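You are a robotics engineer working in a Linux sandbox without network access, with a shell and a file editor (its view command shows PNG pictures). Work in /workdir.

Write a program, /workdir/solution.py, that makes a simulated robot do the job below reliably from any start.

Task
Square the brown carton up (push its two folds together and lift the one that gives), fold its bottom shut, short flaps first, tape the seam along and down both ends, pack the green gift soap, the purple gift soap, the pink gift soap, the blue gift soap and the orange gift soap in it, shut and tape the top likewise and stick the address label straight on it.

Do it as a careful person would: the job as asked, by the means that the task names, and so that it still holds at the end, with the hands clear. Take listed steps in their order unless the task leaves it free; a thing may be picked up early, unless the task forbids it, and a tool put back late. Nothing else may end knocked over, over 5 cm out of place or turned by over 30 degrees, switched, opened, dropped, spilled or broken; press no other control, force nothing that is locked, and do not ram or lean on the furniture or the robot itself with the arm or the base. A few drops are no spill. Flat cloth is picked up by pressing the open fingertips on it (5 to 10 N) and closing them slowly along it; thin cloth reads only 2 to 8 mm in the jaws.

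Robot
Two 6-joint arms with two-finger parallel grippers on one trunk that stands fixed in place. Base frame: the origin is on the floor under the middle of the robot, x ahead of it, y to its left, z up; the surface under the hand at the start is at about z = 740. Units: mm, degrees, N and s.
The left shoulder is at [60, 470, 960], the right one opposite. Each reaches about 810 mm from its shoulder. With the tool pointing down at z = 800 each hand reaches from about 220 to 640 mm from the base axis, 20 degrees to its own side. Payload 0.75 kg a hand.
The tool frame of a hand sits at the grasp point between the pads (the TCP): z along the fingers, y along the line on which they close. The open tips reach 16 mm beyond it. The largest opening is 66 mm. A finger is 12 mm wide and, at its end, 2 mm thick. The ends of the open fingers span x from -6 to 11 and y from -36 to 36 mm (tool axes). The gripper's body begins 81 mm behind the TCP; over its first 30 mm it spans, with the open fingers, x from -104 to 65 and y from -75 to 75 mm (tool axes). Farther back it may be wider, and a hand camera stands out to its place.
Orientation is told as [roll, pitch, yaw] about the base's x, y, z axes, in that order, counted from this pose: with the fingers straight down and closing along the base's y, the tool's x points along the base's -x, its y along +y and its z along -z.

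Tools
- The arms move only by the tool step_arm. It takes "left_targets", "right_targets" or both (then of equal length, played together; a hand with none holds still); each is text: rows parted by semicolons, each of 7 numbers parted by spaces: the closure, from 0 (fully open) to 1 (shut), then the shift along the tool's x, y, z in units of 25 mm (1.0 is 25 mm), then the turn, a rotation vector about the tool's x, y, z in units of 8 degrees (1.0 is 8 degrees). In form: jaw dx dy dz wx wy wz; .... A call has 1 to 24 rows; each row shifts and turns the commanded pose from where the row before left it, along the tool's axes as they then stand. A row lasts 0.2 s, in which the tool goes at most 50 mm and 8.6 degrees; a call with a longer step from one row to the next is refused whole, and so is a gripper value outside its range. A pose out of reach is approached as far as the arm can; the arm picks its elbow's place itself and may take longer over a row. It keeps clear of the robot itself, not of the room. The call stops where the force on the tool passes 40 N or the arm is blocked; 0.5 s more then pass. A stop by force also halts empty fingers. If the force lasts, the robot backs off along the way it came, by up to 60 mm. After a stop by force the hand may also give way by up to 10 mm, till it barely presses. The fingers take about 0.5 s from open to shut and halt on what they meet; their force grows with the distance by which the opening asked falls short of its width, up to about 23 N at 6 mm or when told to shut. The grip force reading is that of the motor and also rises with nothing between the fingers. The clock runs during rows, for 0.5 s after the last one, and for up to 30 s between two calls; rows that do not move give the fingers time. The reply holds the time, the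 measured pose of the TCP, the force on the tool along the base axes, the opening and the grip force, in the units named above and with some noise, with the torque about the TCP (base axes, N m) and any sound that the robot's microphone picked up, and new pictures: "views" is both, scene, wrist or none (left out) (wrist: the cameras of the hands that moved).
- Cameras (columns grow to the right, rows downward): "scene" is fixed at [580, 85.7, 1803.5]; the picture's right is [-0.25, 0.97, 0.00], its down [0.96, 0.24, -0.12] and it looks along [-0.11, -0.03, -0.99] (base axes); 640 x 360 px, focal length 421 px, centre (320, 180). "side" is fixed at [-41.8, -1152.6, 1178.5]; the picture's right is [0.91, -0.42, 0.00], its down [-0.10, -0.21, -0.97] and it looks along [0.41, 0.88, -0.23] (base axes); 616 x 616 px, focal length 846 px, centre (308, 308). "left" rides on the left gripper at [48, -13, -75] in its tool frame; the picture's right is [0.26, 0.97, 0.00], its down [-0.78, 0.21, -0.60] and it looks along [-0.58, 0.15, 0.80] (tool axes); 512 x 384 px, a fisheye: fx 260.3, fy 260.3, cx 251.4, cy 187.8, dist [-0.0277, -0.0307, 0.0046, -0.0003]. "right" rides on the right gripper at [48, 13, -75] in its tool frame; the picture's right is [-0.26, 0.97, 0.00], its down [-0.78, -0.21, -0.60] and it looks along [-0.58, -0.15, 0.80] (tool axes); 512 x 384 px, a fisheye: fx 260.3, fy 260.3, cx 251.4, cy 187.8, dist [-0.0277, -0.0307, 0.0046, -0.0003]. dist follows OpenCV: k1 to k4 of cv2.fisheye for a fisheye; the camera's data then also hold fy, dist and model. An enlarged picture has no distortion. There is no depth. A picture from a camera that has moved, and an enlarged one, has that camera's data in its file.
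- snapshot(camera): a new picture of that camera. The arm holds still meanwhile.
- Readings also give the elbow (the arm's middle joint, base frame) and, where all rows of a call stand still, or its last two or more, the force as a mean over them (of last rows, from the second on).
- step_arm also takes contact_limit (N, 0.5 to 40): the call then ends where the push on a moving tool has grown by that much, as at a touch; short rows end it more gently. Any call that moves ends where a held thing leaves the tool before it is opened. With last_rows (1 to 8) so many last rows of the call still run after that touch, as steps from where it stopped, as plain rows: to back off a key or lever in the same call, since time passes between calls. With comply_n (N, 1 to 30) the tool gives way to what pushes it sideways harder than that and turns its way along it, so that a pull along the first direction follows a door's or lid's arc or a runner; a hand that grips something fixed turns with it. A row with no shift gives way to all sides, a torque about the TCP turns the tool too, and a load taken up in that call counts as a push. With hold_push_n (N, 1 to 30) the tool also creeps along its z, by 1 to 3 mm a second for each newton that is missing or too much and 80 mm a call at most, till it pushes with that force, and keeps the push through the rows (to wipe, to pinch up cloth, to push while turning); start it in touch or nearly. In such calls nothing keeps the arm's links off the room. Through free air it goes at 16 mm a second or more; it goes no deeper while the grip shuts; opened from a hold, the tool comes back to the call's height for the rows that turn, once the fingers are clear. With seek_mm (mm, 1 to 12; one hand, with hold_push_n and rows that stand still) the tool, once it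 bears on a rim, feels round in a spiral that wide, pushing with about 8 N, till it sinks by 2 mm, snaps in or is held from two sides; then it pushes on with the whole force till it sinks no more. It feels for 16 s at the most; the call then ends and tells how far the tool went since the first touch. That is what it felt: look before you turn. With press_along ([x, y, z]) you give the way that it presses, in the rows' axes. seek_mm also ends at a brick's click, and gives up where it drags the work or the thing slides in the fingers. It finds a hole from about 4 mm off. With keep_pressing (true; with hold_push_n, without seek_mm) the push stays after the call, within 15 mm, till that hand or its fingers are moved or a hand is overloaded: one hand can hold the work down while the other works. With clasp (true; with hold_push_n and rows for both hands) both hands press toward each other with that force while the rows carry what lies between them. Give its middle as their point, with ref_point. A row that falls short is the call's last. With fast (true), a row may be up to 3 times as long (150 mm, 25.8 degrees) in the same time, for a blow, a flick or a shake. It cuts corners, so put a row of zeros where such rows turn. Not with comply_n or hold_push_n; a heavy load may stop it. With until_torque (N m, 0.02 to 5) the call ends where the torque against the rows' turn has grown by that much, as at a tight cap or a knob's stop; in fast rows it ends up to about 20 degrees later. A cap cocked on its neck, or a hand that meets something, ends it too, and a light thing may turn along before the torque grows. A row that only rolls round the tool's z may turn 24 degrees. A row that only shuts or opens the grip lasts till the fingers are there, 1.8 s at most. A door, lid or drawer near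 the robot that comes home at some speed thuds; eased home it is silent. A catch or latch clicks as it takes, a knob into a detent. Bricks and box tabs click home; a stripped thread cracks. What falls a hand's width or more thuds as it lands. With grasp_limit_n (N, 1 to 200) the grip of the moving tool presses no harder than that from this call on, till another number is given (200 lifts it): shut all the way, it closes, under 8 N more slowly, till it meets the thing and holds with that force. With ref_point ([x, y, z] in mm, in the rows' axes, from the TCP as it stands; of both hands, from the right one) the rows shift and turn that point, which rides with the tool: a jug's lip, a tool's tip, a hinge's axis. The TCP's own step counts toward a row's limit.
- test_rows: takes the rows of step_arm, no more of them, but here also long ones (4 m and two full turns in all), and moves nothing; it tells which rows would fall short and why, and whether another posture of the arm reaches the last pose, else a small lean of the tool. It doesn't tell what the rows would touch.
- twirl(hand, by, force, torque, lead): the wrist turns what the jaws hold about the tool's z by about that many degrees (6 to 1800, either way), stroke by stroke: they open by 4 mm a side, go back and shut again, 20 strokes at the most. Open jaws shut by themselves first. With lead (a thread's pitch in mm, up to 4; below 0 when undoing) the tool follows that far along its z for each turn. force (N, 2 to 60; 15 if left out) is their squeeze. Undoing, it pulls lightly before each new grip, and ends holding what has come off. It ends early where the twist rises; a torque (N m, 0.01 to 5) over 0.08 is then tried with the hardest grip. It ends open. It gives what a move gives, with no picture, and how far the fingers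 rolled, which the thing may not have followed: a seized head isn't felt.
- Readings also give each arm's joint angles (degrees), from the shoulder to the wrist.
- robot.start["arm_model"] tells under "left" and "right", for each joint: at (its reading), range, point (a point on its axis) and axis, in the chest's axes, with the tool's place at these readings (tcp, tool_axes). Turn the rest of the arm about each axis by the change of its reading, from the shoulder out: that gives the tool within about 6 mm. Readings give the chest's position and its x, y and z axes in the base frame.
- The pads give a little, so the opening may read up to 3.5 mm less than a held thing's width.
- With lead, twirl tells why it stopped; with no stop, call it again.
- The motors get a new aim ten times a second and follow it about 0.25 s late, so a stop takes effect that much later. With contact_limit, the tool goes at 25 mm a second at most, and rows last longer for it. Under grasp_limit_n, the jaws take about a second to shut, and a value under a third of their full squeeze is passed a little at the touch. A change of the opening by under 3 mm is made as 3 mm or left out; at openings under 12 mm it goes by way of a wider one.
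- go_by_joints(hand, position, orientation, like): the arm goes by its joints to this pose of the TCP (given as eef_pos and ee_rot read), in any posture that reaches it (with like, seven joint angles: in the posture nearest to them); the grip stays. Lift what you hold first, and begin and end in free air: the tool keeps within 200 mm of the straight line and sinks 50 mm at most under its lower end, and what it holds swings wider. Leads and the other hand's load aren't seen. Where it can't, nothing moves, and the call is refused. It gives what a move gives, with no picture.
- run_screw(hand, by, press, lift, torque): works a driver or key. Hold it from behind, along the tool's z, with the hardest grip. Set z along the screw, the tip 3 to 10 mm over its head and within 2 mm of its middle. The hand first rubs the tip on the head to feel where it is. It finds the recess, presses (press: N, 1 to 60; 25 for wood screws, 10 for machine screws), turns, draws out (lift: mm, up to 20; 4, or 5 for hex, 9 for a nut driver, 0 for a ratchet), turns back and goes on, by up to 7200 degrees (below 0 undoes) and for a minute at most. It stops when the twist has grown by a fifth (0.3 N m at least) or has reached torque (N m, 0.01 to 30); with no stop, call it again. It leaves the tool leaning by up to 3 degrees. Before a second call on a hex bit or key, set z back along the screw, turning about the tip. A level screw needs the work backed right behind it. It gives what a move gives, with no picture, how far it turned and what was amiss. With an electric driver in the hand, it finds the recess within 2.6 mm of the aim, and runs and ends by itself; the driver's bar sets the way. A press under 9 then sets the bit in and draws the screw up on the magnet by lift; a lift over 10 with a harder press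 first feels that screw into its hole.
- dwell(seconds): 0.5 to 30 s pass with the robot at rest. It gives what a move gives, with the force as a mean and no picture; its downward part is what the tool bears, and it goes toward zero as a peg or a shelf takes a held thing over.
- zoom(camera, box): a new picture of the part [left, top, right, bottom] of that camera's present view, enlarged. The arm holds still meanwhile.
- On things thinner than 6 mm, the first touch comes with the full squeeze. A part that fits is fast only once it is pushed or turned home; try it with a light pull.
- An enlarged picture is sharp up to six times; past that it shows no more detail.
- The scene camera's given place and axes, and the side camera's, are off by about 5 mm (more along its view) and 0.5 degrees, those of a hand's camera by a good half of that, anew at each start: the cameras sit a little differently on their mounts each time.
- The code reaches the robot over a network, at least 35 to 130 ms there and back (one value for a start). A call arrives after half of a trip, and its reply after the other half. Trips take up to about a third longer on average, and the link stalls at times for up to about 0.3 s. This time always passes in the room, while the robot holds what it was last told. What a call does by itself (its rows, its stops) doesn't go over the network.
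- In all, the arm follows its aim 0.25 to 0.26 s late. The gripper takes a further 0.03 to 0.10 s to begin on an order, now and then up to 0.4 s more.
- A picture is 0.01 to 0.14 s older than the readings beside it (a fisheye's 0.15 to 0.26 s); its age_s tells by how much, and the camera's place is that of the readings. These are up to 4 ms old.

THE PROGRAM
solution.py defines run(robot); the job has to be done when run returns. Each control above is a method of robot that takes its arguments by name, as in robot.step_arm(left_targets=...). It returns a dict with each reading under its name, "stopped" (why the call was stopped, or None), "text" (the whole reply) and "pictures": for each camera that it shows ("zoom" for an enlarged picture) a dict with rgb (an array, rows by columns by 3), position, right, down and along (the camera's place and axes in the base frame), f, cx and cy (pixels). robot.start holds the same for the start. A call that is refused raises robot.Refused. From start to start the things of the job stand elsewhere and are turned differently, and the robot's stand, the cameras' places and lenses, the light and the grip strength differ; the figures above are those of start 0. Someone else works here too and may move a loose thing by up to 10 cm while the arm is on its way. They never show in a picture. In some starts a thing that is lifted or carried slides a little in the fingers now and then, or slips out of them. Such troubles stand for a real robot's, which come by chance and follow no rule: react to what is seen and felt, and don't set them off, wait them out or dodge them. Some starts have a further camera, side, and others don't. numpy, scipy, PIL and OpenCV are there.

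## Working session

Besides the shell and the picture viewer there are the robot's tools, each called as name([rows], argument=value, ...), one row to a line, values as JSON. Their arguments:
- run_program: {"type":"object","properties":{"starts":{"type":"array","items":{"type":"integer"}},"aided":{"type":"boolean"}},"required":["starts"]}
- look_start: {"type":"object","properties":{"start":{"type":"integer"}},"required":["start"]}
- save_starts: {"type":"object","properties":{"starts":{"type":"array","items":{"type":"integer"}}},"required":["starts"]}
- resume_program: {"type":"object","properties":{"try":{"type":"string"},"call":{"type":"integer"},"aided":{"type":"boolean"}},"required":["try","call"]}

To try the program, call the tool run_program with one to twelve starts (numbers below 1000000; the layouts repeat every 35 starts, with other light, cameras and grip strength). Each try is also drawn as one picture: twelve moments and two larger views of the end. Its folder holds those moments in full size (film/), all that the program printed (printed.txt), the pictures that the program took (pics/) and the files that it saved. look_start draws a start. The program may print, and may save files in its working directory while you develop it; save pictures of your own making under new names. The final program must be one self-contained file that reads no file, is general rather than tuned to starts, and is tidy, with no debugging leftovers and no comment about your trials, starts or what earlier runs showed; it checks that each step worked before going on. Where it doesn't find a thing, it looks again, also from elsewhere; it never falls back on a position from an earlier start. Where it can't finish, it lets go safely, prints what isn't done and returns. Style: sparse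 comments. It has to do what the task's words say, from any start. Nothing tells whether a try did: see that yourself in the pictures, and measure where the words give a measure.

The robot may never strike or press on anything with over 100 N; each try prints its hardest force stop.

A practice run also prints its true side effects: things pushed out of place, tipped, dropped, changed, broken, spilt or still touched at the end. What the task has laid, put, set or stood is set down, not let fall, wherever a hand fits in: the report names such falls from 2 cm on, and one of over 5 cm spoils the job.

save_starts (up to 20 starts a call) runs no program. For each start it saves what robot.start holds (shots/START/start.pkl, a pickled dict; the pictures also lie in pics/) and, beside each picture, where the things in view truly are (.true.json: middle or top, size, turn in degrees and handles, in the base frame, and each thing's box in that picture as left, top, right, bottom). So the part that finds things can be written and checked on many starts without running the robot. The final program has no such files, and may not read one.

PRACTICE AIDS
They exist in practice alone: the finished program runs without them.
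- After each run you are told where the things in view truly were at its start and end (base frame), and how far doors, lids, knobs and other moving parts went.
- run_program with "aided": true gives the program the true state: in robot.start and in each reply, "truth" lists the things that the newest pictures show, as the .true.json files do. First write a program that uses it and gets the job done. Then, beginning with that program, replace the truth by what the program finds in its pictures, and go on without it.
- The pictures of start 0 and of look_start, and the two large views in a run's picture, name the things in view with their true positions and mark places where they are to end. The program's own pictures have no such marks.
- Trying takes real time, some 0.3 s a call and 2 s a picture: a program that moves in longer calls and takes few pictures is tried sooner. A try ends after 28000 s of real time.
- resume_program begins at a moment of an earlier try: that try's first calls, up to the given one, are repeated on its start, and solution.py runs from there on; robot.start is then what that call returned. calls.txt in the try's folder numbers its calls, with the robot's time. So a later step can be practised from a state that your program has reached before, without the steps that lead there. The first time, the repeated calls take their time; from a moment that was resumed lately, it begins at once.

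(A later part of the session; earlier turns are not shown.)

```bash
cd /workdir && cat f/a_geo.py f/b_arm.py
```

```text
"""Square up a flat carton, shut and tape its bottom, pack five soaps, shut and tape its top, label it.

Units are mm, degrees, N and s. Places are those that the scene camera sees; each arm is tied to them
by showing that camera its fingertips.
"""
import re
from contextlib import suppress
from itertools import product, zip_longest
from typing import NamedTuple

import cv2
import numpy as np
from scipy.optimize import least_squares, linear_sum_assignment
from scipy.spatial.transform import Rotation


class Trouble(Exception):
    """A step did not go as planned."""


# ---------------------------------------------------------------------------------------- geometry

def vec(*values):
    return np.array(values, float)


ZERO, UP = vec(0, 0, 0), vec(0, 0, 1)
TABLE = 740
FINGERS_DOWN = np.diag([-1.0, 1.0, -1.0])
norm = np.linalg.norm


def sin(angle):
    return np.sin(np.radians(angle))


def cos(angle):
    return np.cos(np.radians(angle))


def tan(angle):
    return np.tan(np.radians(angle))


def atan(y, x):
    return np.degrees(np.arctan2(y, x))


def acos(value):
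    return np.degrees(np.arccos(np.clip(value, -1, 1)))


def wrap(angle, period=360):
    return (angle + period / 2) % period - period / 2


def unit(vector):
    return vector / norm(vector)


def bearing(vector):
    return atan(vector[1], vector[0])


def heading(angle):
    return vec(cos(angle), sin(angle), 0)


def level(point, z):
    return vec(point[0], point[1], z)


def rot_y(angle):
    c, s = cos(angle), sin(angle)
    return np.array([[c, 0, s], [0, 1, 0], [-s, 0, c]])


def rot_z(angle):
    c, s = cos(angle), sin(angle)
    return np.array([[c, -s, 0], [s, c, 0], [0, 0, 1]])


def turn(axis, angle=1):
    return Rotation.from_rotvec(np.radians(axis * angle)).as_matrix()


def turn_between(first, second):
    return np.degrees(Rotation.from_matrix(first.T @ second).as_rotvec())


def aim(azimuth, dip, roll=0):
    """Tool axes with the fingers pointing toward `azimuth` and `dip` degrees below level."""
    return rot_z(azimuth) @ rot_y(90 + dip) @ rot_z(roll)


def frame(fingers, closing):
    z = unit(fingers)
    y = unit(closing - z * (closing @ z))
    return np.column_stack([np.cross(y, z), y, z])


class Thing(NamedTuple):
    """Something that lies level, and the bearing of its length."""
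    middle: np.ndarray
    angle: float

    def at(self, along, across, up=0):
        return self.middle + rot_z(self.angle) @ vec(along, across, up)

    def carrying(self, pose, goal):
        """Where a pose gets to that rides along as the thing is moved to `goal`."""
        twist = rot_z(wrap(goal.angle - self.angle, 180))
        return pose._replace(at=goal.middle + twist @ (pose.at - self.middle), rot=twist @ pose.rot)

    def ahead(self, points):
        return (points - self.middle) @ heading(self.angle)


class To(NamedTuple):
    """A waypoint of a hand's working point; what is None stays as it is."""
    at: np.ndarray = None
    rot: np.ndarray = None
    jaw: float = None
    push: np.ndarray = None

    def by(self, shift):
        return self._replace(at=self.at + shift)

    def pushing(self, force):
        return self._replace(push=force)

    def shut(self, jaw=1):
        return self._replace(jaw=jaw)

    def then(self, way):
        return To(*(old if new is None else new for old, new in zip(self, way)))

    def toward(self, end, part):
        return To(self.at + (end.at - self.at) * part, self.rot @ turn(turn_between(self.rot, end.rot), part),
                  end.jaw, self.push + (end.push - self.push) * part)


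# -------------------------------------------------------------------------------------------- arms

JOINT_RANGE = np.array([[-175, 175], [-104, 70], [2, 178], [-175, 175], [-105, 126], [-175, 175]], float)
STIFFNESS = vec(77, 477, 409, 18, 67, 19)           # N m / rad
SAG = vec(0, .11, .1, .6, .35, 0)                   # degrees / N m
STICTION = vec(.13, .29, .2, .18, .24, .13)         # degrees
STICTION_LOADED = vec(0, .055, .045, 0, 0, 0)       # degrees / N m
UPPER_ARM, FOREARM, HAND = vec(60, 0, 300), 300, 199.7
REACH = 558                                         # shoulder to wrist; farther out the joints bind
TIP = vec(0, 0, 16)
HAND_OUTLINE = np.array([(x, side * y, z) for side in (-1, 1) for x, y, z in (
    (0, 36, 16), (25, 75, -73), (-25, 75, -73), (25, 75, -98), (-25, 75, -98), (65, 25, -70),
    (-110, 25, -96), (-110, 25, -138), (-45, 35, -200), *((36, 35, -back) for back in range(125, 201, 15)))], float)
CLUTTER_TOP = 850


class Row(NamedTuple):
    """Joint angles that are wanted, and those that must be ordered to get them from soft joints."""
    wanted: np.ndarray
    ordered: np.ndarray
    jaw: float
    push: np.ndarray
    slack: np.ndarray


def margin(q):
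    return np.minimum(q - JOINT_RANGE[:, 0], JOINT_RANGE[:, 1] - q).min()


class Arm:
    def __init__(self, rig, name):
        self.rig, self.name = rig, name
        self.side = 1 if name == "right" else -1
        self.shoulder = vec(60, -470 * self.side, 960)
        self.zero = np.zeros(6)     # how far the joints truly stand from their readings
        self.bias = np.zeros(6)
        self.busy = False
        self.empty()
        self.read(rig.robot.start)
        self.rest(0)

    def empty(self):
        self.tip, self.load, self.held = TIP, 0, np.zeros((0, 3))

    def pose(self, q):
        tcp, rot, _ = self.forward(q)
        return To(tcp + rot @ self.tip, rot, self.row.jaw, self.row.push)

    @property
    def at(self):
        return self.pose(self.q).at

    @property
    def rot(self):
        return self.pose(self.q).rot

    @property
    def goal(self):
        return self.pose(self.row.wanted)

    @property
    def lag(self):
        return self.goal.at - self.at

    def read(self, reply):
        rot = Rotation.from_euler("xyz", reply[self.name + "_ee_rot"], True).as_matrix() @ FINGERS_DOWN
        self.gap, self.force = reply[self.name + "_finger_gap"], reply[self.name + "_force"]
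        self.q = np.delete(vec(*reply[self.name + "_joint angles"]), 2)
        for q in self.inverse(To(reply[self.name + "_eef_pos"] + rot @ self.tip, rot)):
            finer = wrap(q + self.zero)
            if abs(finer[4]) > 8 and np.abs(finer - self.q).max() < 5:
                self.q = finer

    def rest(self, jaw):
        self.row, self.synced = Row(self.q, self.q, jaw, ZERO, np.zeros(6)), False

    def forward(self, q):
        """The TCP, the tool's axes, and a point and an axis for each joint."""
        s, q = self.side, q + self.zero
        waist = rot_z(s * q[0])
        forearm = waist @ rot_y(q[1] + q[2])
        rolled = forearm @ rot_z(s * q[3])
        rot = rolled @ rot_y(q[4]) @ rot_z(s * q[5])
        shoulder = self.shoulder
        elbow = shoulder + waist @ rot_y(q[1]) @ UPPER_ARM
        wrist = elbow + FOREARM * forearm[:, 2]
        points = np.array([shoulder, shoulder, elbow, wrist, wrist, wrist])
        axes = np.array([s * UP, waist[:, 1], waist[:, 1], s * forearm[:, 2], rolled[:, 1], s * rot[:, 2]])
        return wrist + HAND * rot[:, 2], rot, (points, axes)

    def wrist(self, pose):
        return pose.at - pose.rot @ (self.tip + HAND * UP) - self.shoulder

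    def eased(self, pose):
        """The pose, with the hand leant back about its working point as far as the arm's reach asks."""
        wrist, point = self.wrist(pose), pose.at - self.shoulder
        if norm(wrist) <= REACH:
            return pose
        hand, distance = norm(point - wrist), norm(point)
        lean = (acos(unit(point - wrist) @ unit(point))
                - acos((hand ** 2 + distance ** 2 - REACH ** 2) / (2 * hand * distance)))
        return pose._replace(rot=turn(unit(np.cross(wrist, point)), -min(lean, 35)) @ pose.rot)

    def inverse(self, pose):
        """The joint angles for a pose, with the wrist bent either way."""
        wrist, upper, crank = self.wrist(pose), norm(UPPER_ARM), atan(UPPER_ARM[0], UPPER_ARM[2])
        span = norm(wrist)
        if span > upper + FOREARM - 1:
            return []
        waist = bearing(wrist)
        lean = acos(wrist[2] / span) - acos((upper ** 2 + span ** 2 - FOREARM ** 2) / (2 * upper * span))
        bend = acos((span ** 2 - upper ** 2 - FOREARM ** 2) / (2 * upper * FOREARM))
        w = (rot_z(waist) @ rot_y(lean + bend)).T @ pose.rot
        return [wrap(vec(self.side * waist, lean - crank, bend + crank, self.side * atan(s * w[1, 2], s * w[0, 2]),
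                         s * acos(w[2, 2]), self.side * atan(s * w[2, 1], -s * w[2, 0])) - self.zero) for s in (1, -1)]

    def track(self, poses, q):
        """Joint angles along poses, going on from q without regard to the joints' ranges."""
        path = []
        for pose in poses:
            steps = [wrap(other - q) for other in self.inverse(self.eased(pose))]
            if not steps:
                raise Trouble(f"the {self.name} hand cannot reach {pose.at.round()}")
            q = q + min(steps, key=lambda step: np.abs(step).max())
            path.append(q)

    def postures(self, poses):
        """For each way to bend the wrist: its least margin along poses, and its angles at the first."""
        poses = [pose.pushing(ZERO) for pose in poses]
        fine = poses[:1] + [a.toward(b, t) for a, b in zip(poses, poses[1:]) for t in (.25, .5, .75, 1)]
        if any(not self.inverse(self.eased(pose)) for pose in fine):
            return []
        paths = [self.track(fine, q) for q in self.inverse(self.eased(poses[0]))]
        return [(min(min(margin(q), 2 * abs(q[4])) for q in path), path[0]) for path in paths]

    def jacobian(self, q):
        tcp, rot, (points, axes) = self.forward(q)
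        return np.cross(axes, tcp + rot @ self.tip - points).T / 1000

    def gravity(self, q):
        tcp, rot, (points, axes) = self.forward(q)
        shoulder, elbow, wrist = points[1:4]
        masses = ((1, .8, shoulder + .8 * (elbow - shoulder)), (2, 1.1, (elbow + wrist) / 2),
                  (5, 1.1, wrist + 90 * rot[:, 2]), (5, self.load, tcp + 60 * rot[:, 2]))
        return sum(9.81e-3 * kg * np.cross(centre - points, axes)[:, 2] * (np.arange(6) <= last)
                   for last, kg, centre in masses)

    def rows(self, steps):
        """Turn (angles, jaw, push) steps into rows that make up for sag, friction and the push."""
        last, rows = self.row, []
        for q, jaw, push in steps:
            if margin(q) < -8 or np.abs(q - last.wanted).max() > 60:
                raise Trouble(f"the {self.name} wrist cannot turn that way")
            q = np.clip(q, *JOINT_RANGE.T)
            slack, weight = np.clip(last.slack + (q - last.wanted) / .04, -1, 1), self.gravity(q)
            ordered = (q + self.bias - SAG * weight + (STICTION + STICTION_LOADED * np.abs(weight)) * slack
                       + np.degrees(self.jacobian(q).T @ push / STIFFNESS))
            count = self.count(last.ordered, ordered, 48, 8.4)
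            rows += [Row(q, part, jaw, push, slack) for part in np.linspace(last.ordered, ordered, count + 1)[1:]]
            last = rows[-1]
        return rows

    def count(self, first, last, shift, angle):
        """How many rows a move by the joints needs to keep each within a shift and a turn."""
        parts = 1 + int(np.abs(last - first).max() / 10)
        poses = [self.forward(q - self.zero) for q in np.linspace(first, last, parts + 1)]
        return 1 + int(parts * max(max(norm(b[0] - a[0]) / shift, norm(turn_between(a[1], b[1])) / angle)
                                   for a, b in zip(poses, poses[1:])))

    def spell(self, rows):
        poses = [self.forward(row.ordered - self.zero) for row in [self.row] + rows]
        return ";".join(" ".join(f"{value:.5f}" for value in (
            row.jaw, *a[1].T @ (b[0] - a[0]) / 25, *turn_between(a[1], b[1]) / 8))
            for row, a, b in zip(rows, poses, poses[1:]))

    def sweep(self, postures, speed):
        steps, last = [], self.row.wanted
        for q in postures:
            count = max(self.count(last, q, speed * .2, 7.8), int(np.abs(q - last).max() / 14) + 1)
            steps += [(part, self.row.jaw, ZERO) for part in np.linspace(last, q, count + 1)[1:]]
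            last = q
        return steps

    def jump(self, wanted, ordered):
        tcp, rot, _ = self.forward(ordered - self.zero)
        self.rig.call("go_by_joints", hand=self.name, position=tcp.tolist(),
                      orientation=Rotation.from_matrix(rot @ FINGERS_DOWN).as_euler("xyz", True).tolist(),
                      like=np.insert(ordered, 2, 0).tolist())
        self.row, self.synced = self.row._replace(wanted=wanted, ordered=ordered), True

    def sync(self):
        """After a stop the robot's aim is only roughly known, and rows count from it."""
        if not self.synced:
            self.jump(self.row.wanted, self.row.ordered)

    def outline(self, q):
        tcp, rot, _ = self.forward(q)
        return tcp + np.vstack([HAND_OUTLINE, self.held]) @ rot.T

    def first_allowed(self, poses):
        """The first of some near poses that the robot does not find too close to its own deck."""
        for pose in map(self.goal.then, poses):
            row = self.rows([(self.track([pose], self.row.wanted)[0], pose.jaw, pose.push)])[-1]
            if "fall short" not in self.rig.call("test_rows", **{self.name + "_targets": self.spell([row])})["text"]:
                break
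        return pose

    def is_free(self, q):
        points = self.outline(q)
        other = self.rig.left if self is self.rig.right else self.rig.right
        elbow, wrist = other.forward(other.q)[2][0][2:4]
        links = np.vstack([np.linspace(elbow, wrist, 5), other.outline(other.q)])
        return (points[:, 2] > self.rig.floor(points)).all() and norm(points[:, None] - links, axis=2).min() > 55

    def route(self, goal):
        """Postures that lead to `goal`, raised at the shoulder just enough to pass over everything."""
        for lifts in sorted(product(range(0, 73, 8), repeat=2), key=lambda pair: sum(pair) + max(pair) / 2):
            vias = [np.maximum(q - vec(0, lift, 0, 0, 0, 0), np.minimum(q, JOINT_RANGE[:, 0] + 25))
                    for q, lift in zip((self.row.wanted, goal), lifts)]
            if all(map(self.is_free, vias)) and all(map(self.is_free, np.linspace(*vias, 30))):
                return vias + [goal]
        raise Trouble(f"the {self.name} arm has no free way")

    def glide(self, postures, speed=220):
        """Go through postures by the joints. Rows cannot pass a straight wrist, so that is jumped over."""
        self.bias, pending, last = np.zeros(6), [], self.row.wanted
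        self.sync()
        for q in postures:
            if last[4] * q[4] < 0:
                before, after = (last + (q - last) * np.clip((abs(last[4]) + d) / abs(q - last)[4], 0, 1)
                                 for d in (-14, 14))
                self.rig.play({self: self.sweep(pending + [before], speed)})
                self.jump(after, after)
                pending = []
            pending.append(q)
            last = q
        self.rig.play({self: self.sweep(pending, speed)})

    def posture(self, *poses):
        """The joint angles for the first pose that serve the later ones best."""
        choices = [(least, q) for least, q in self.postures(poses) if least > 0]
        if not choices:
            raise Trouble(f"the {self.name} hand cannot reach {poses[0].at.round()} and on")
        return max(choices, key=lambda c: min(c[0], 25) - np.abs(c[1] - self.q).max() / 50 + 4 * (c[1][4] > 0))[1]

    def travel(self, *poses):
        if poses[0].jaw is not None:
            self.row = self.row._replace(jaw=poses[0].jaw)
        self.glide(self.route(self.posture(*poses)))

    def approach(self, start, *later, back=UP * 70):
        self.travel(start.by(back), start, *later)
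        self.go(start)

    def move(self, *way, **options):
        self.rig.move({self: way}, **options)

    def shift(self, *shifts, **options):
        start = self.goal.at
        self.move(*(To(start + total, push=ZERO) for total in np.cumsum(shifts, axis=0)), **options)

    def go(self, *way, **options):
        self.move(*way, **options)
        self.rig.trim(self)

    def grip(self, jaw, rows=3, **options):
        self.rig.play({self: [(self.row.wanted, jaw, self.row.push)] * rows}, **options)

    def lower(self, goal):
        """Go down in short moves, so that what is in the way is noticed before it is pressed hard."""
        start = self.goal
        for part in np.linspace(0, 1, int(norm(goal.at - start.at) / 8) + 2)[1:]:
            height = self.at[2]
            self.move(start.toward(start.then(goal), part), speed=25)
            if self.lag[2] < -4.5 and height - self.at[2] < 3:
                raise Trouble(f"something is in the {self.name} hand's way")

    def feel(self, reach, step=1.5):
        """Creep down until more than the joints' friction holds the hand back; give the height at which it rests."""
        start, forces = self.goal.at, []
        for depth in np.arange(step, reach + 2 * step, step):
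            self.move(To(start - UP * depth), speed=20)
            if len(forces) > 2 and self.force[2] > 1.2 * np.median(forces) + 4:
                return self.at[2]
            forces.append(self.force[2])
        raise Trouble(f"the {self.name} hand felt nothing")

    def press(self, force):
        """Bear on what the hand touches, with every joint's friction taken up the way that it pushes."""
        self.row = self.row._replace(wanted=self.q, slack=np.clip(self.jacobian(self.q).T @ force / .3, -1, 1))
        self.move(To(push=force), To())

    def hold_down(self, pose, force):
        for part in (.6, .8, 1):
            self.move(pose.pushing(-force * part * UP), speed=30)
            if self.force[2] > 26:
                break

    def relax(self):
        self.row = self.row._replace(slack=-self.row.slack)
        self.move(To(push=ZERO), To())

    def let_go(self):
        """Set down what is still held, except the sticky label, and draw back."""
        with suppress(Trouble):
            if self.row.push.any():
                self.relax()
            if self.load:
                self.grip(1)
            if self.load and self.gap > 1:
                self.feel(self.at[2] - TABLE, 4)
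        self.tip, self.load, self.busy = TIP, 0, False
        with suppress(Trouble):
            if self.gap > 1 and not len(self.held):
                self.grip(max(.75 - self.gap / 66, 0), grasp_limit_n=200)
            if self.at[2] < 1000:
                self.shift(-40 * self.rot[:, 2], UP * 80)


class Rig:
    """Both arms, and the room that they have to keep clear of."""

    def __init__(self, robot):
        self.robot, self.sounds = robot, []
        self.left, self.right = self.arms = Arm(self, "left"), Arm(self, "right")
        self.card, self.carton = Thing(vec(540, 0, TABLE), 0), None

    def floor(self, points):
        """How high a travelling hand must stay over these places."""
        floor = np.clip(TABLE + 1.6 * (self.card.ahead(points) + 40), CLUTTER_TOP, 1040)
        if self.carton is not None:
            floor = np.maximum(floor, self.carton.roof(points))
        return floor

    def call(self, tool, **options):
        try:
            reply = getattr(self.robot, tool)(**options)
        except self.robot.Refused as refusal:
            raise Trouble(f"{tool} was refused: {refusal}") from None
        for line in reply["text"].splitlines():
            if line.startswith("heard:"):
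                self.sounds += line[6:].replace(",", " ").split()
        for arm in self.arms if "left_eef_pos" in reply else ():
            arm.read(reply)
            if reply["stopped"]:
                arm.rest(arm.row.jaw)
        if reply["stopped"]:
            raise Trouble(reply["stopped"])
        return reply

    def play(self, paths, **options):
        """A row that falls short ends its call for both hands, so the rows after it are sent again."""
        paths = {arm: arm.rows(steps) for arm, steps in paths.items()}
        done, count = 0, max(map(len, paths.values()))
        while done < count:
            parts = {arm: (rows + rows[-1:] * count)[done:min(done + 24, count)] for arm, rows in paths.items()}
            targets = {arm.name + "_targets": arm.spell(rows) for arm, rows in parts.items()}
            for arm, rows in parts.items():
                arm.row = rows[-1]
            short = re.search(r"the arm can: row (\d+)", self.call("step_arm", views="none", **targets, **options)["text"])
            done += int(short[1]) if short else 24
            for arm, rows in parts.items() if short else ():
                arm.row, arm.synced = rows[int(short[1]) - 1], False

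    def move(self, ways, speed=100, spin=38, **options):
        """Take the hands through their waypoints on straight lines, in step with each other."""
        now, poses = {arm: arm.goal for arm in ways}, {arm: [] for arm in ways}
        for stage in zip_longest(*ways.values(), fillvalue=To()):
            legs = {arm: (now[arm], now[arm].then(way)) for arm, way in zip(ways, stage)}
            count = int(np.ceil(max(max(5 * norm(b.at - a.at) / speed, 5 * norm(turn_between(a.rot, b.rot)) / spin,
                                        norm(b.push - a.push) / 3, 1) for a, b in legs.values())))
            for arm, (start, end) in legs.items():
                poses[arm] += [start.toward(end, (i + 1) / count) for i in range(count)]
                now[arm] = end
        self.play({arm: [(q, pose.jaw, pose.push) for q, pose in zip(arm.track(path, arm.row.wanted), path)]
                   for arm, path in poses.items()}, **options)

    def trim(self, *arms):
        """Work off what is left of the hands' lag in free air."""
        for _ in range(2):
            arms = [arm for arm in arms if norm(arm.lag) > 1]
            for arm in arms:
                error, slack = arm.row.wanted - arm.q, arm.row.slack
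                off = np.abs(error) > .05
                arm.bias = np.clip(arm.bias + .7 * error * off * (np.abs(slack) > .99), -.35, .35)
                arm.row = arm.row._replace(slack=np.where(off, np.sign(error), slack))
            if arms:
                self.move({arm: [To()] * 2 for arm in arms})

    def follow(self, ways, tolerance=5, tries=3, most=12):
        """Like move, against a resistance: the push grows with the lag, up to `most` each way."""
        for stage in zip(*ways.values()):
            for _ in range(tries):
                steps = {}
                for arm, way in zip(ways, stage):
                    jacobian = arm.jacobian(arm.q)
                    give, axes = np.linalg.eigh(1000 * (jacobian / STIFFNESS) @ jacobian.T)
                    push = axes.T @ arm.row.push + .7 * np.minimum(1 / give, 1.2) * (axes.T @ arm.lag)
                    steps[arm] = [way.pushing(axes @ np.clip(push, -most, most))]
                self.move(steps, speed=60)
                if all(norm(arm.lag) < tolerance for arm in ways):
                    break

    def wait(self, seconds):
        self.call("dwell", seconds=seconds)

    def tuck(self, *arms):
        """Fold arms away, out of the scene camera's sight and each other's way."""
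        routes = {}
        for arm in arms or [arm for arm in self.arms if not arm.busy]:
            goal = np.r_[-50, -45, 122, arm.row.wanted[3:]]
            if np.abs(goal - arm.row.wanted).max() > 1:
                arm.sync()
                arm.bias, routes[arm] = np.zeros(6), arm.sweep(arm.route(goal), speed=235)
        if routes:
            self.play(routes)
```

View /workdir/runs/143_start143/film.png

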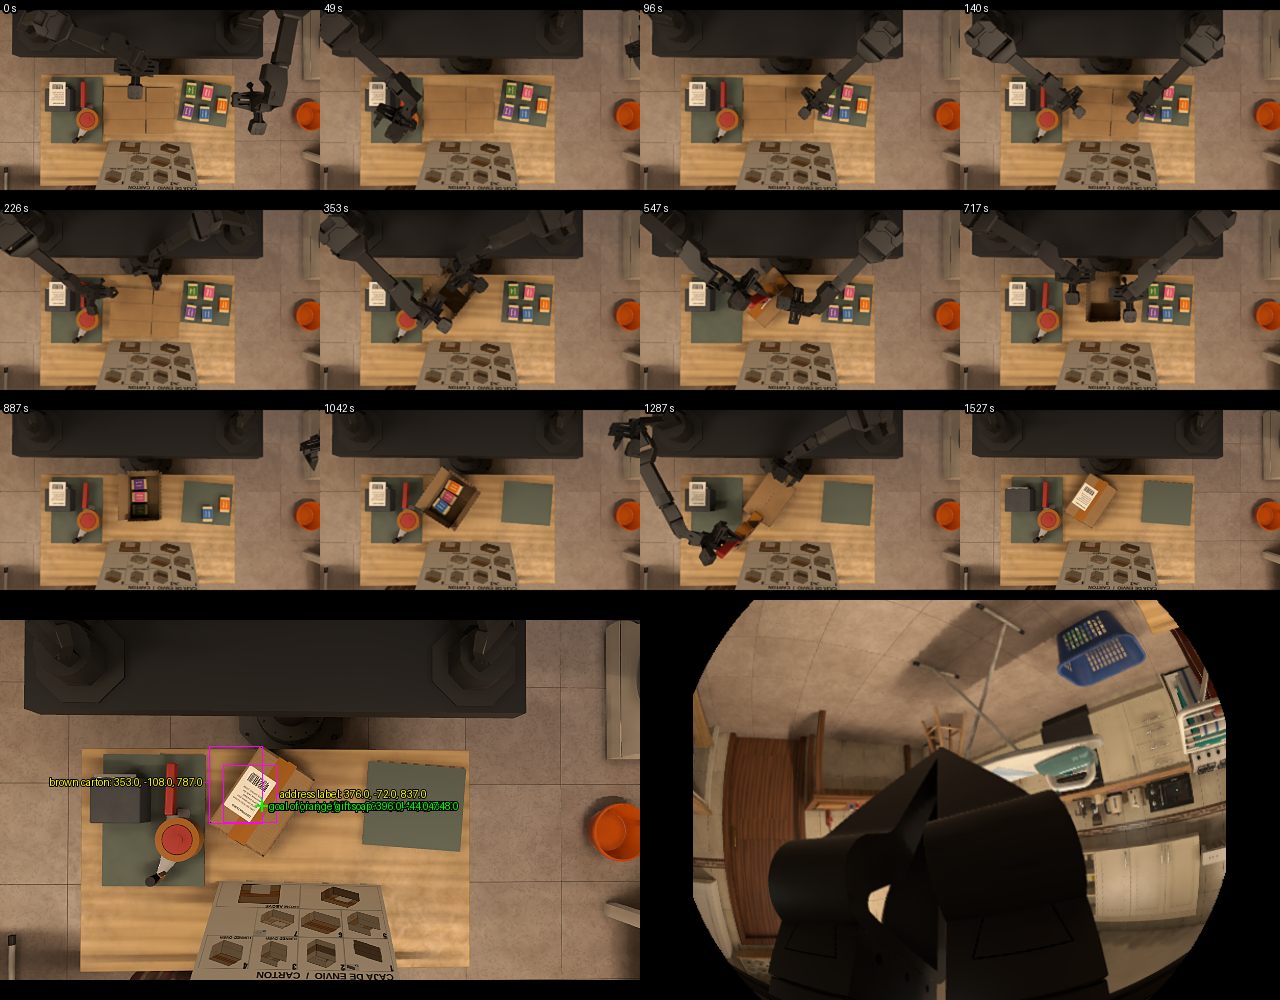

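```bash
cd /workdir && cat f/f_gun.py f/i_run.py
```

```text
# ------------------------------------------------------------------------------------ the tape gun

GUN_IN_HAND = frame(vec(cos(41.5), 0, -sin(41.5)), vec(0, -1, 0))
GUN_GRIP, ROLLER = vec(42, 0, -10), vec(231, -34, 0)        # from the middle of the handle
GUN_FACES = np.array(prism([(-60, -10.5), (69, -10.5), (69, 10.5), (-60, 10.5)], -15, 15)
                     + prism([(128 + 53 * cos(angle), 27 + 53 * sin(angle)) for angle in range(0, 360, 30)], -24, 24)
                     + [[(72, -14, -29), (240, -34, -29), (163, 43, -29), (72, 43, -29)]])
GUN_CARRY = vec(10, 0, 90, 0, 60, -60)
FIRST_END, SEAM, LAST_END = -1, 0, 1
TOUCHING, CLEAR = 12, 28


class Gun:
    """The tape gun in a hand, whose working point is the roller.

    Its long lever makes it nod in the jaws and pries them open; the camera and their gap tell how far.
    The roller has to lie flat, so the gun is brought into reach mostly by turning it in the plane that it
    rolls on. It is kept off the upright, where the hand is too stiff.
    """

    # For each face: the place that is hardest to reach; tilt, lean and swing at ease and when stretched; pushes.
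    FACES = {FIRST_END: (-10, (-51, 0, -1), (-47, 16, -4), (5, 7, 8)),
             SEAM: (-91, (-22, 1, -1), (-16, 6, -10), (5, 7, 8)),
             LAST_END: (-16, (61, 0, 2), (54, 14, 5), (6.5, 8, 9))}

    def __init__(self, arm, eye, box):
        self.arm, self.eye, self.box, self.sounds = arm, eye, box, arm.rig.sounds
        self.snug, self.angles, self.missed = arm.gap, {}, set()
        self.aside = {FIRST_END: 0, SEAM: 3, LAST_END: 3}
        self.believe(np.zeros(5))
        for face in self.FACES:
            self.choose_angles(face)

    def believe(self, state):
        """The state is the turn about the tool's y and z, how far the handle has slid out, and a level shift."""
        self.state, self.axes = state, rot_z(state[1]) @ rot_y(state[0]) @ GUN_IN_HAND
        self.arm.tip = self.axes @ (ROLLER - GUN_GRIP - UP * state[2]) + state[3:] @ self.arm.rot[:2]

    def pried(self):
        return 4.6 * max(self.arm.gap - self.snug, 0)

    def see(self, face):
        """Find the gun in the hand; tell whether it was seen well enough."""
        def shape(states):
            axes = rot @ Rotation.from_euler("yz", states[:, :2], True).as_matrix() @ GUN_IN_HAND
            grip = tcp - axes[..., 2] * states[:, 2:3] + states[:, 3:] @ np.eye(2, 3)
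            return np.einsum("sij,qkj->sqki", axes, GUN_FACES - GUN_GRIP) + grip[:, None, None]

        tcp, rot, _ = self.arm.forward(self.arm.q)
        nod, pry, slide = self.state[:3]
        pry, doubt = (pry, 2) if face else (.75 * self.pried(), self.pried() / 4 + 2)
        edges = Edges(self.eye.close_up(tcp + rot @ self.arm.tip / 4, 360), tcp)
        fits = [edges.fit(shape, vec(nod, pry, slide + more, 0, 0), vec(15, doubt, .7 * more, 4, 4), vec(2, 2, 1, 1, 1))
                for more in (0, 16)]
        state, score = fits[int(fits[1][1] > 1.3 * fits[0][1])]
        if not 15 < self.arm.gap < 30:
            raise Trouble("the gun slipped")
        if score > .22:
            self.believe(state)
        return score > .22

    def pose(self, at, tilt, lean, swing):
        u = self.box.u
        down, back = -UP * cos(tilt) - u * sin(tilt), -u * cos(tilt) + UP * sin(tilt)
        rot = rot_z(swing) @ turn(u, -lean) @ np.column_stack([down, back, np.cross(down, back)])
        return To(at, rot @ self.axes.T, 1, ZERO)

    def on(self, face, along, off=None, push=0):
        """The roller's axle `off` from a face, or as far from it as it is now."""
        box, aside = self.box, self.aside[face]
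        at, out = (box.at(face * (LONG + 2), aside, along), face * box.u) if face else (box.at(along, aside, 0), UP)
        if off is None:
            off = (self.arm.at - at) @ out
            if abs(off - TOUCHING) > 22:
                raise Trouble("the roller has missed the carton")
        return self.pose(at + out * off, *self.angles[face]).pushing(-push * out)

    def choose_angles(self, face):
        along, easy, stretched, _ = self.FACES[face]
        for angles in np.linspace(easy, stretched, 17):
            self.angles[face] = angles + vec(0, 0, abs(face) * np.clip(self.box.corner - 90, -2, 2))
            if norm(self.arm.wrist(self.on(face, along, TOUCHING))) < REACH:
                break

    def roll(self, waypoint):
        self.arm.move(waypoint, speed=25, spin=15)
        if norm(self.arm.lag) > 28:
            raise Trouble("the roller is caught")

    def persist(self, move):
        """A stretched arm's friction can pass for a collision, so a move through free air goes on more slowly."""
        for speed in (60, 25):
            with suppress(Trouble):
                return move(speed=speed)
        move(speed=12)

    def fly(self, *way):
        for waypoint in way:
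            self.persist(lambda speed: self.arm.move(waypoint, speed=speed, spin=speed / 2))
        self.arm.sync()

    def gauge(self, face):
        if face or self.arm.row.push.any():
            self.believe(np.r_[self.state[0], (face or 1) * self.pried(), self.state[2:]])

    def lift(self, face, along):
        self.fly(self.on(face, along, CLEAR)._replace(rot=None))
        self.gauge(face)
        self.fly(self.on(face, along, CLEAR))
        self.arm.rig.trim(self.arm)

    def land(self, face, along, most):
        """Once down, the roller does not slide sideways, so it is lifted to be set right.

        A first miss comes from the gun's giving way in the jaws; only a further one shows a wrong aim.
        """
        arm = self.arm
        for _ in range(3):
            self.see(face)
            if arm.row.push.any():
                miss = (arm.at - self.box.top) @ self.box.n
                if -7 < miss < 7 + max(self.aside[face], 0):
                    return
                self.aside[face] = np.clip(self.aside[face] - miss / 2, -9, 9) if face in self.missed else 0
                self.missed.add(face)
                self.lift(face, along)
                self.see(face)
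            self.choose_angles(face)
            self.lift(face, along)
            self.roll(self.on(face, along, TOUCHING))
            push = 0
            for _ in range(5):
                push = max(push, min(push + most / 3, max(most - 3, 3.5) if face and self.pried() > 4 else most))
                arm.move(self.on(face, along, push=push), To(), speed=25, spin=15)
                self.gauge(face)

    def stroke(self, face, first, last, rips):
        """Roll along a face, harder each time, until the tape has been heard to unroll that often in one piece."""
        def unrolled():
            return " ".join(self.sounds[start:]).split("snap")[0 if face == LAST_END else -1].count("rip")

        def roll_to(along):
            self.roll(self.on(face, along, push=norm(self.arm.row.push)))
            self.gauge(face)

        start = len(self.sounds)
        for count, push in enumerate(self.FACES[face][-1]):
            if count:
                self.lift(face, last)
                self.fly(self.on(face, first, CLEAR))
            self.land(face, first, push)
            roll_to((first + last) / 2)
            roll_to(last)
            for sag in (8, 15):
                if face == FIRST_END and 0 < unrolled() < rips and self.arm.at[2] < self.box.top[2]:
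                    roll_to(last + sag)
            if unrolled() >= rips:
                return True
        return False

    @property
    def cuts(self):
        return self.sounds.count("snap")

    def carry(self, *way):
        """To the first of these poses, with the gun hanging free and the wrist bent down."""
        choices = self.arm.postures(way)
        if not choices:
            raise Trouble(f"the gun cannot reach {way[0].at.round()} and on")
        self.persist(lambda speed: self.arm.glide([GUN_CARRY, choices[0][1]], 3.5 * speed))

    def bring(self):
        self.carry(self.on(SEAM, -160, 60), self.on(FIRST_END, -40, CLEAR), self.on(LAST_END, -55, CLEAR))
        self.fly(self.pose(self.box.at(-150, 0, 0), *self.angles[FIRST_END] + vec(12, 0, 0)), self.on(FIRST_END, -46, CLEAR))
        if not self.see(FIRST_END) or self.state[2] > 10:
            raise Trouble("the gun does not sit well in the jaws")

    def over_first_edge(self):
        self.fly(self.on(FIRST_END, self.arm.goal.at[2] - self.box.top[2] + 2, CLEAR - 6),
                 self.on(FIRST_END, CLEAR + 6, CLEAR - 8), self.on(SEAM, -91, CLEAR + 4))

    def over_last_edge(self):
        self.fly(self.on(SEAM, 103, CLEAR + 4))
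        self.see(SEAM)
        self.choose_angles(LAST_END)
        self.fly(self.pose(self.box.at(118, 0, CLEAR), 25, 4, 0), self.on(LAST_END, 12, CLEAR), self.on(LAST_END, -16, CLEAR))

    def cut(self):
        """Tip the blade into the tape, and take the gun off the wall."""
        arm, pressing, cuts = self.arm, self.arm.goal, self.cuts
        for tilt in (44, 39, 34):
            if self.cuts == cuts:
                self.roll(self.pose(pressing.at, tilt, *self.angles[LAST_END][1:]).pushing(pressing.push))
        arm.glide([arm.row.wanted + vec(3.5, 0, 0, 0, 0, 0)], speed=35)

    def leave(self):
        """Up by shoulder and elbow together, which a stretched arm does with the least friction."""
        arm, above = self.arm, self.box.at(0, 0, 90)
        raised = arm.row.wanted - max(above[2] - arm.at[2], 0) * vec(0, .09, .02, 0, 0, 0)
        self.persist(lambda speed: arm.glide([raised], speed))
        self.fly(self.pose(above, 0, 5, 0))




def run(robot):
    job = Job(robot)
    steps = job.steps()
    for index, (_, step) in enumerate(steps):
        try:
            job.attempt(step)
        except Trouble as trouble:
            with suppress(Trouble):
                job.rig.tuck()
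            print(f"Stopped, as {trouble}. Not done:", "; ".join(name for name, _ in steps[index:]))
            return
    print("The carton is packed, taped and labelled.")
```

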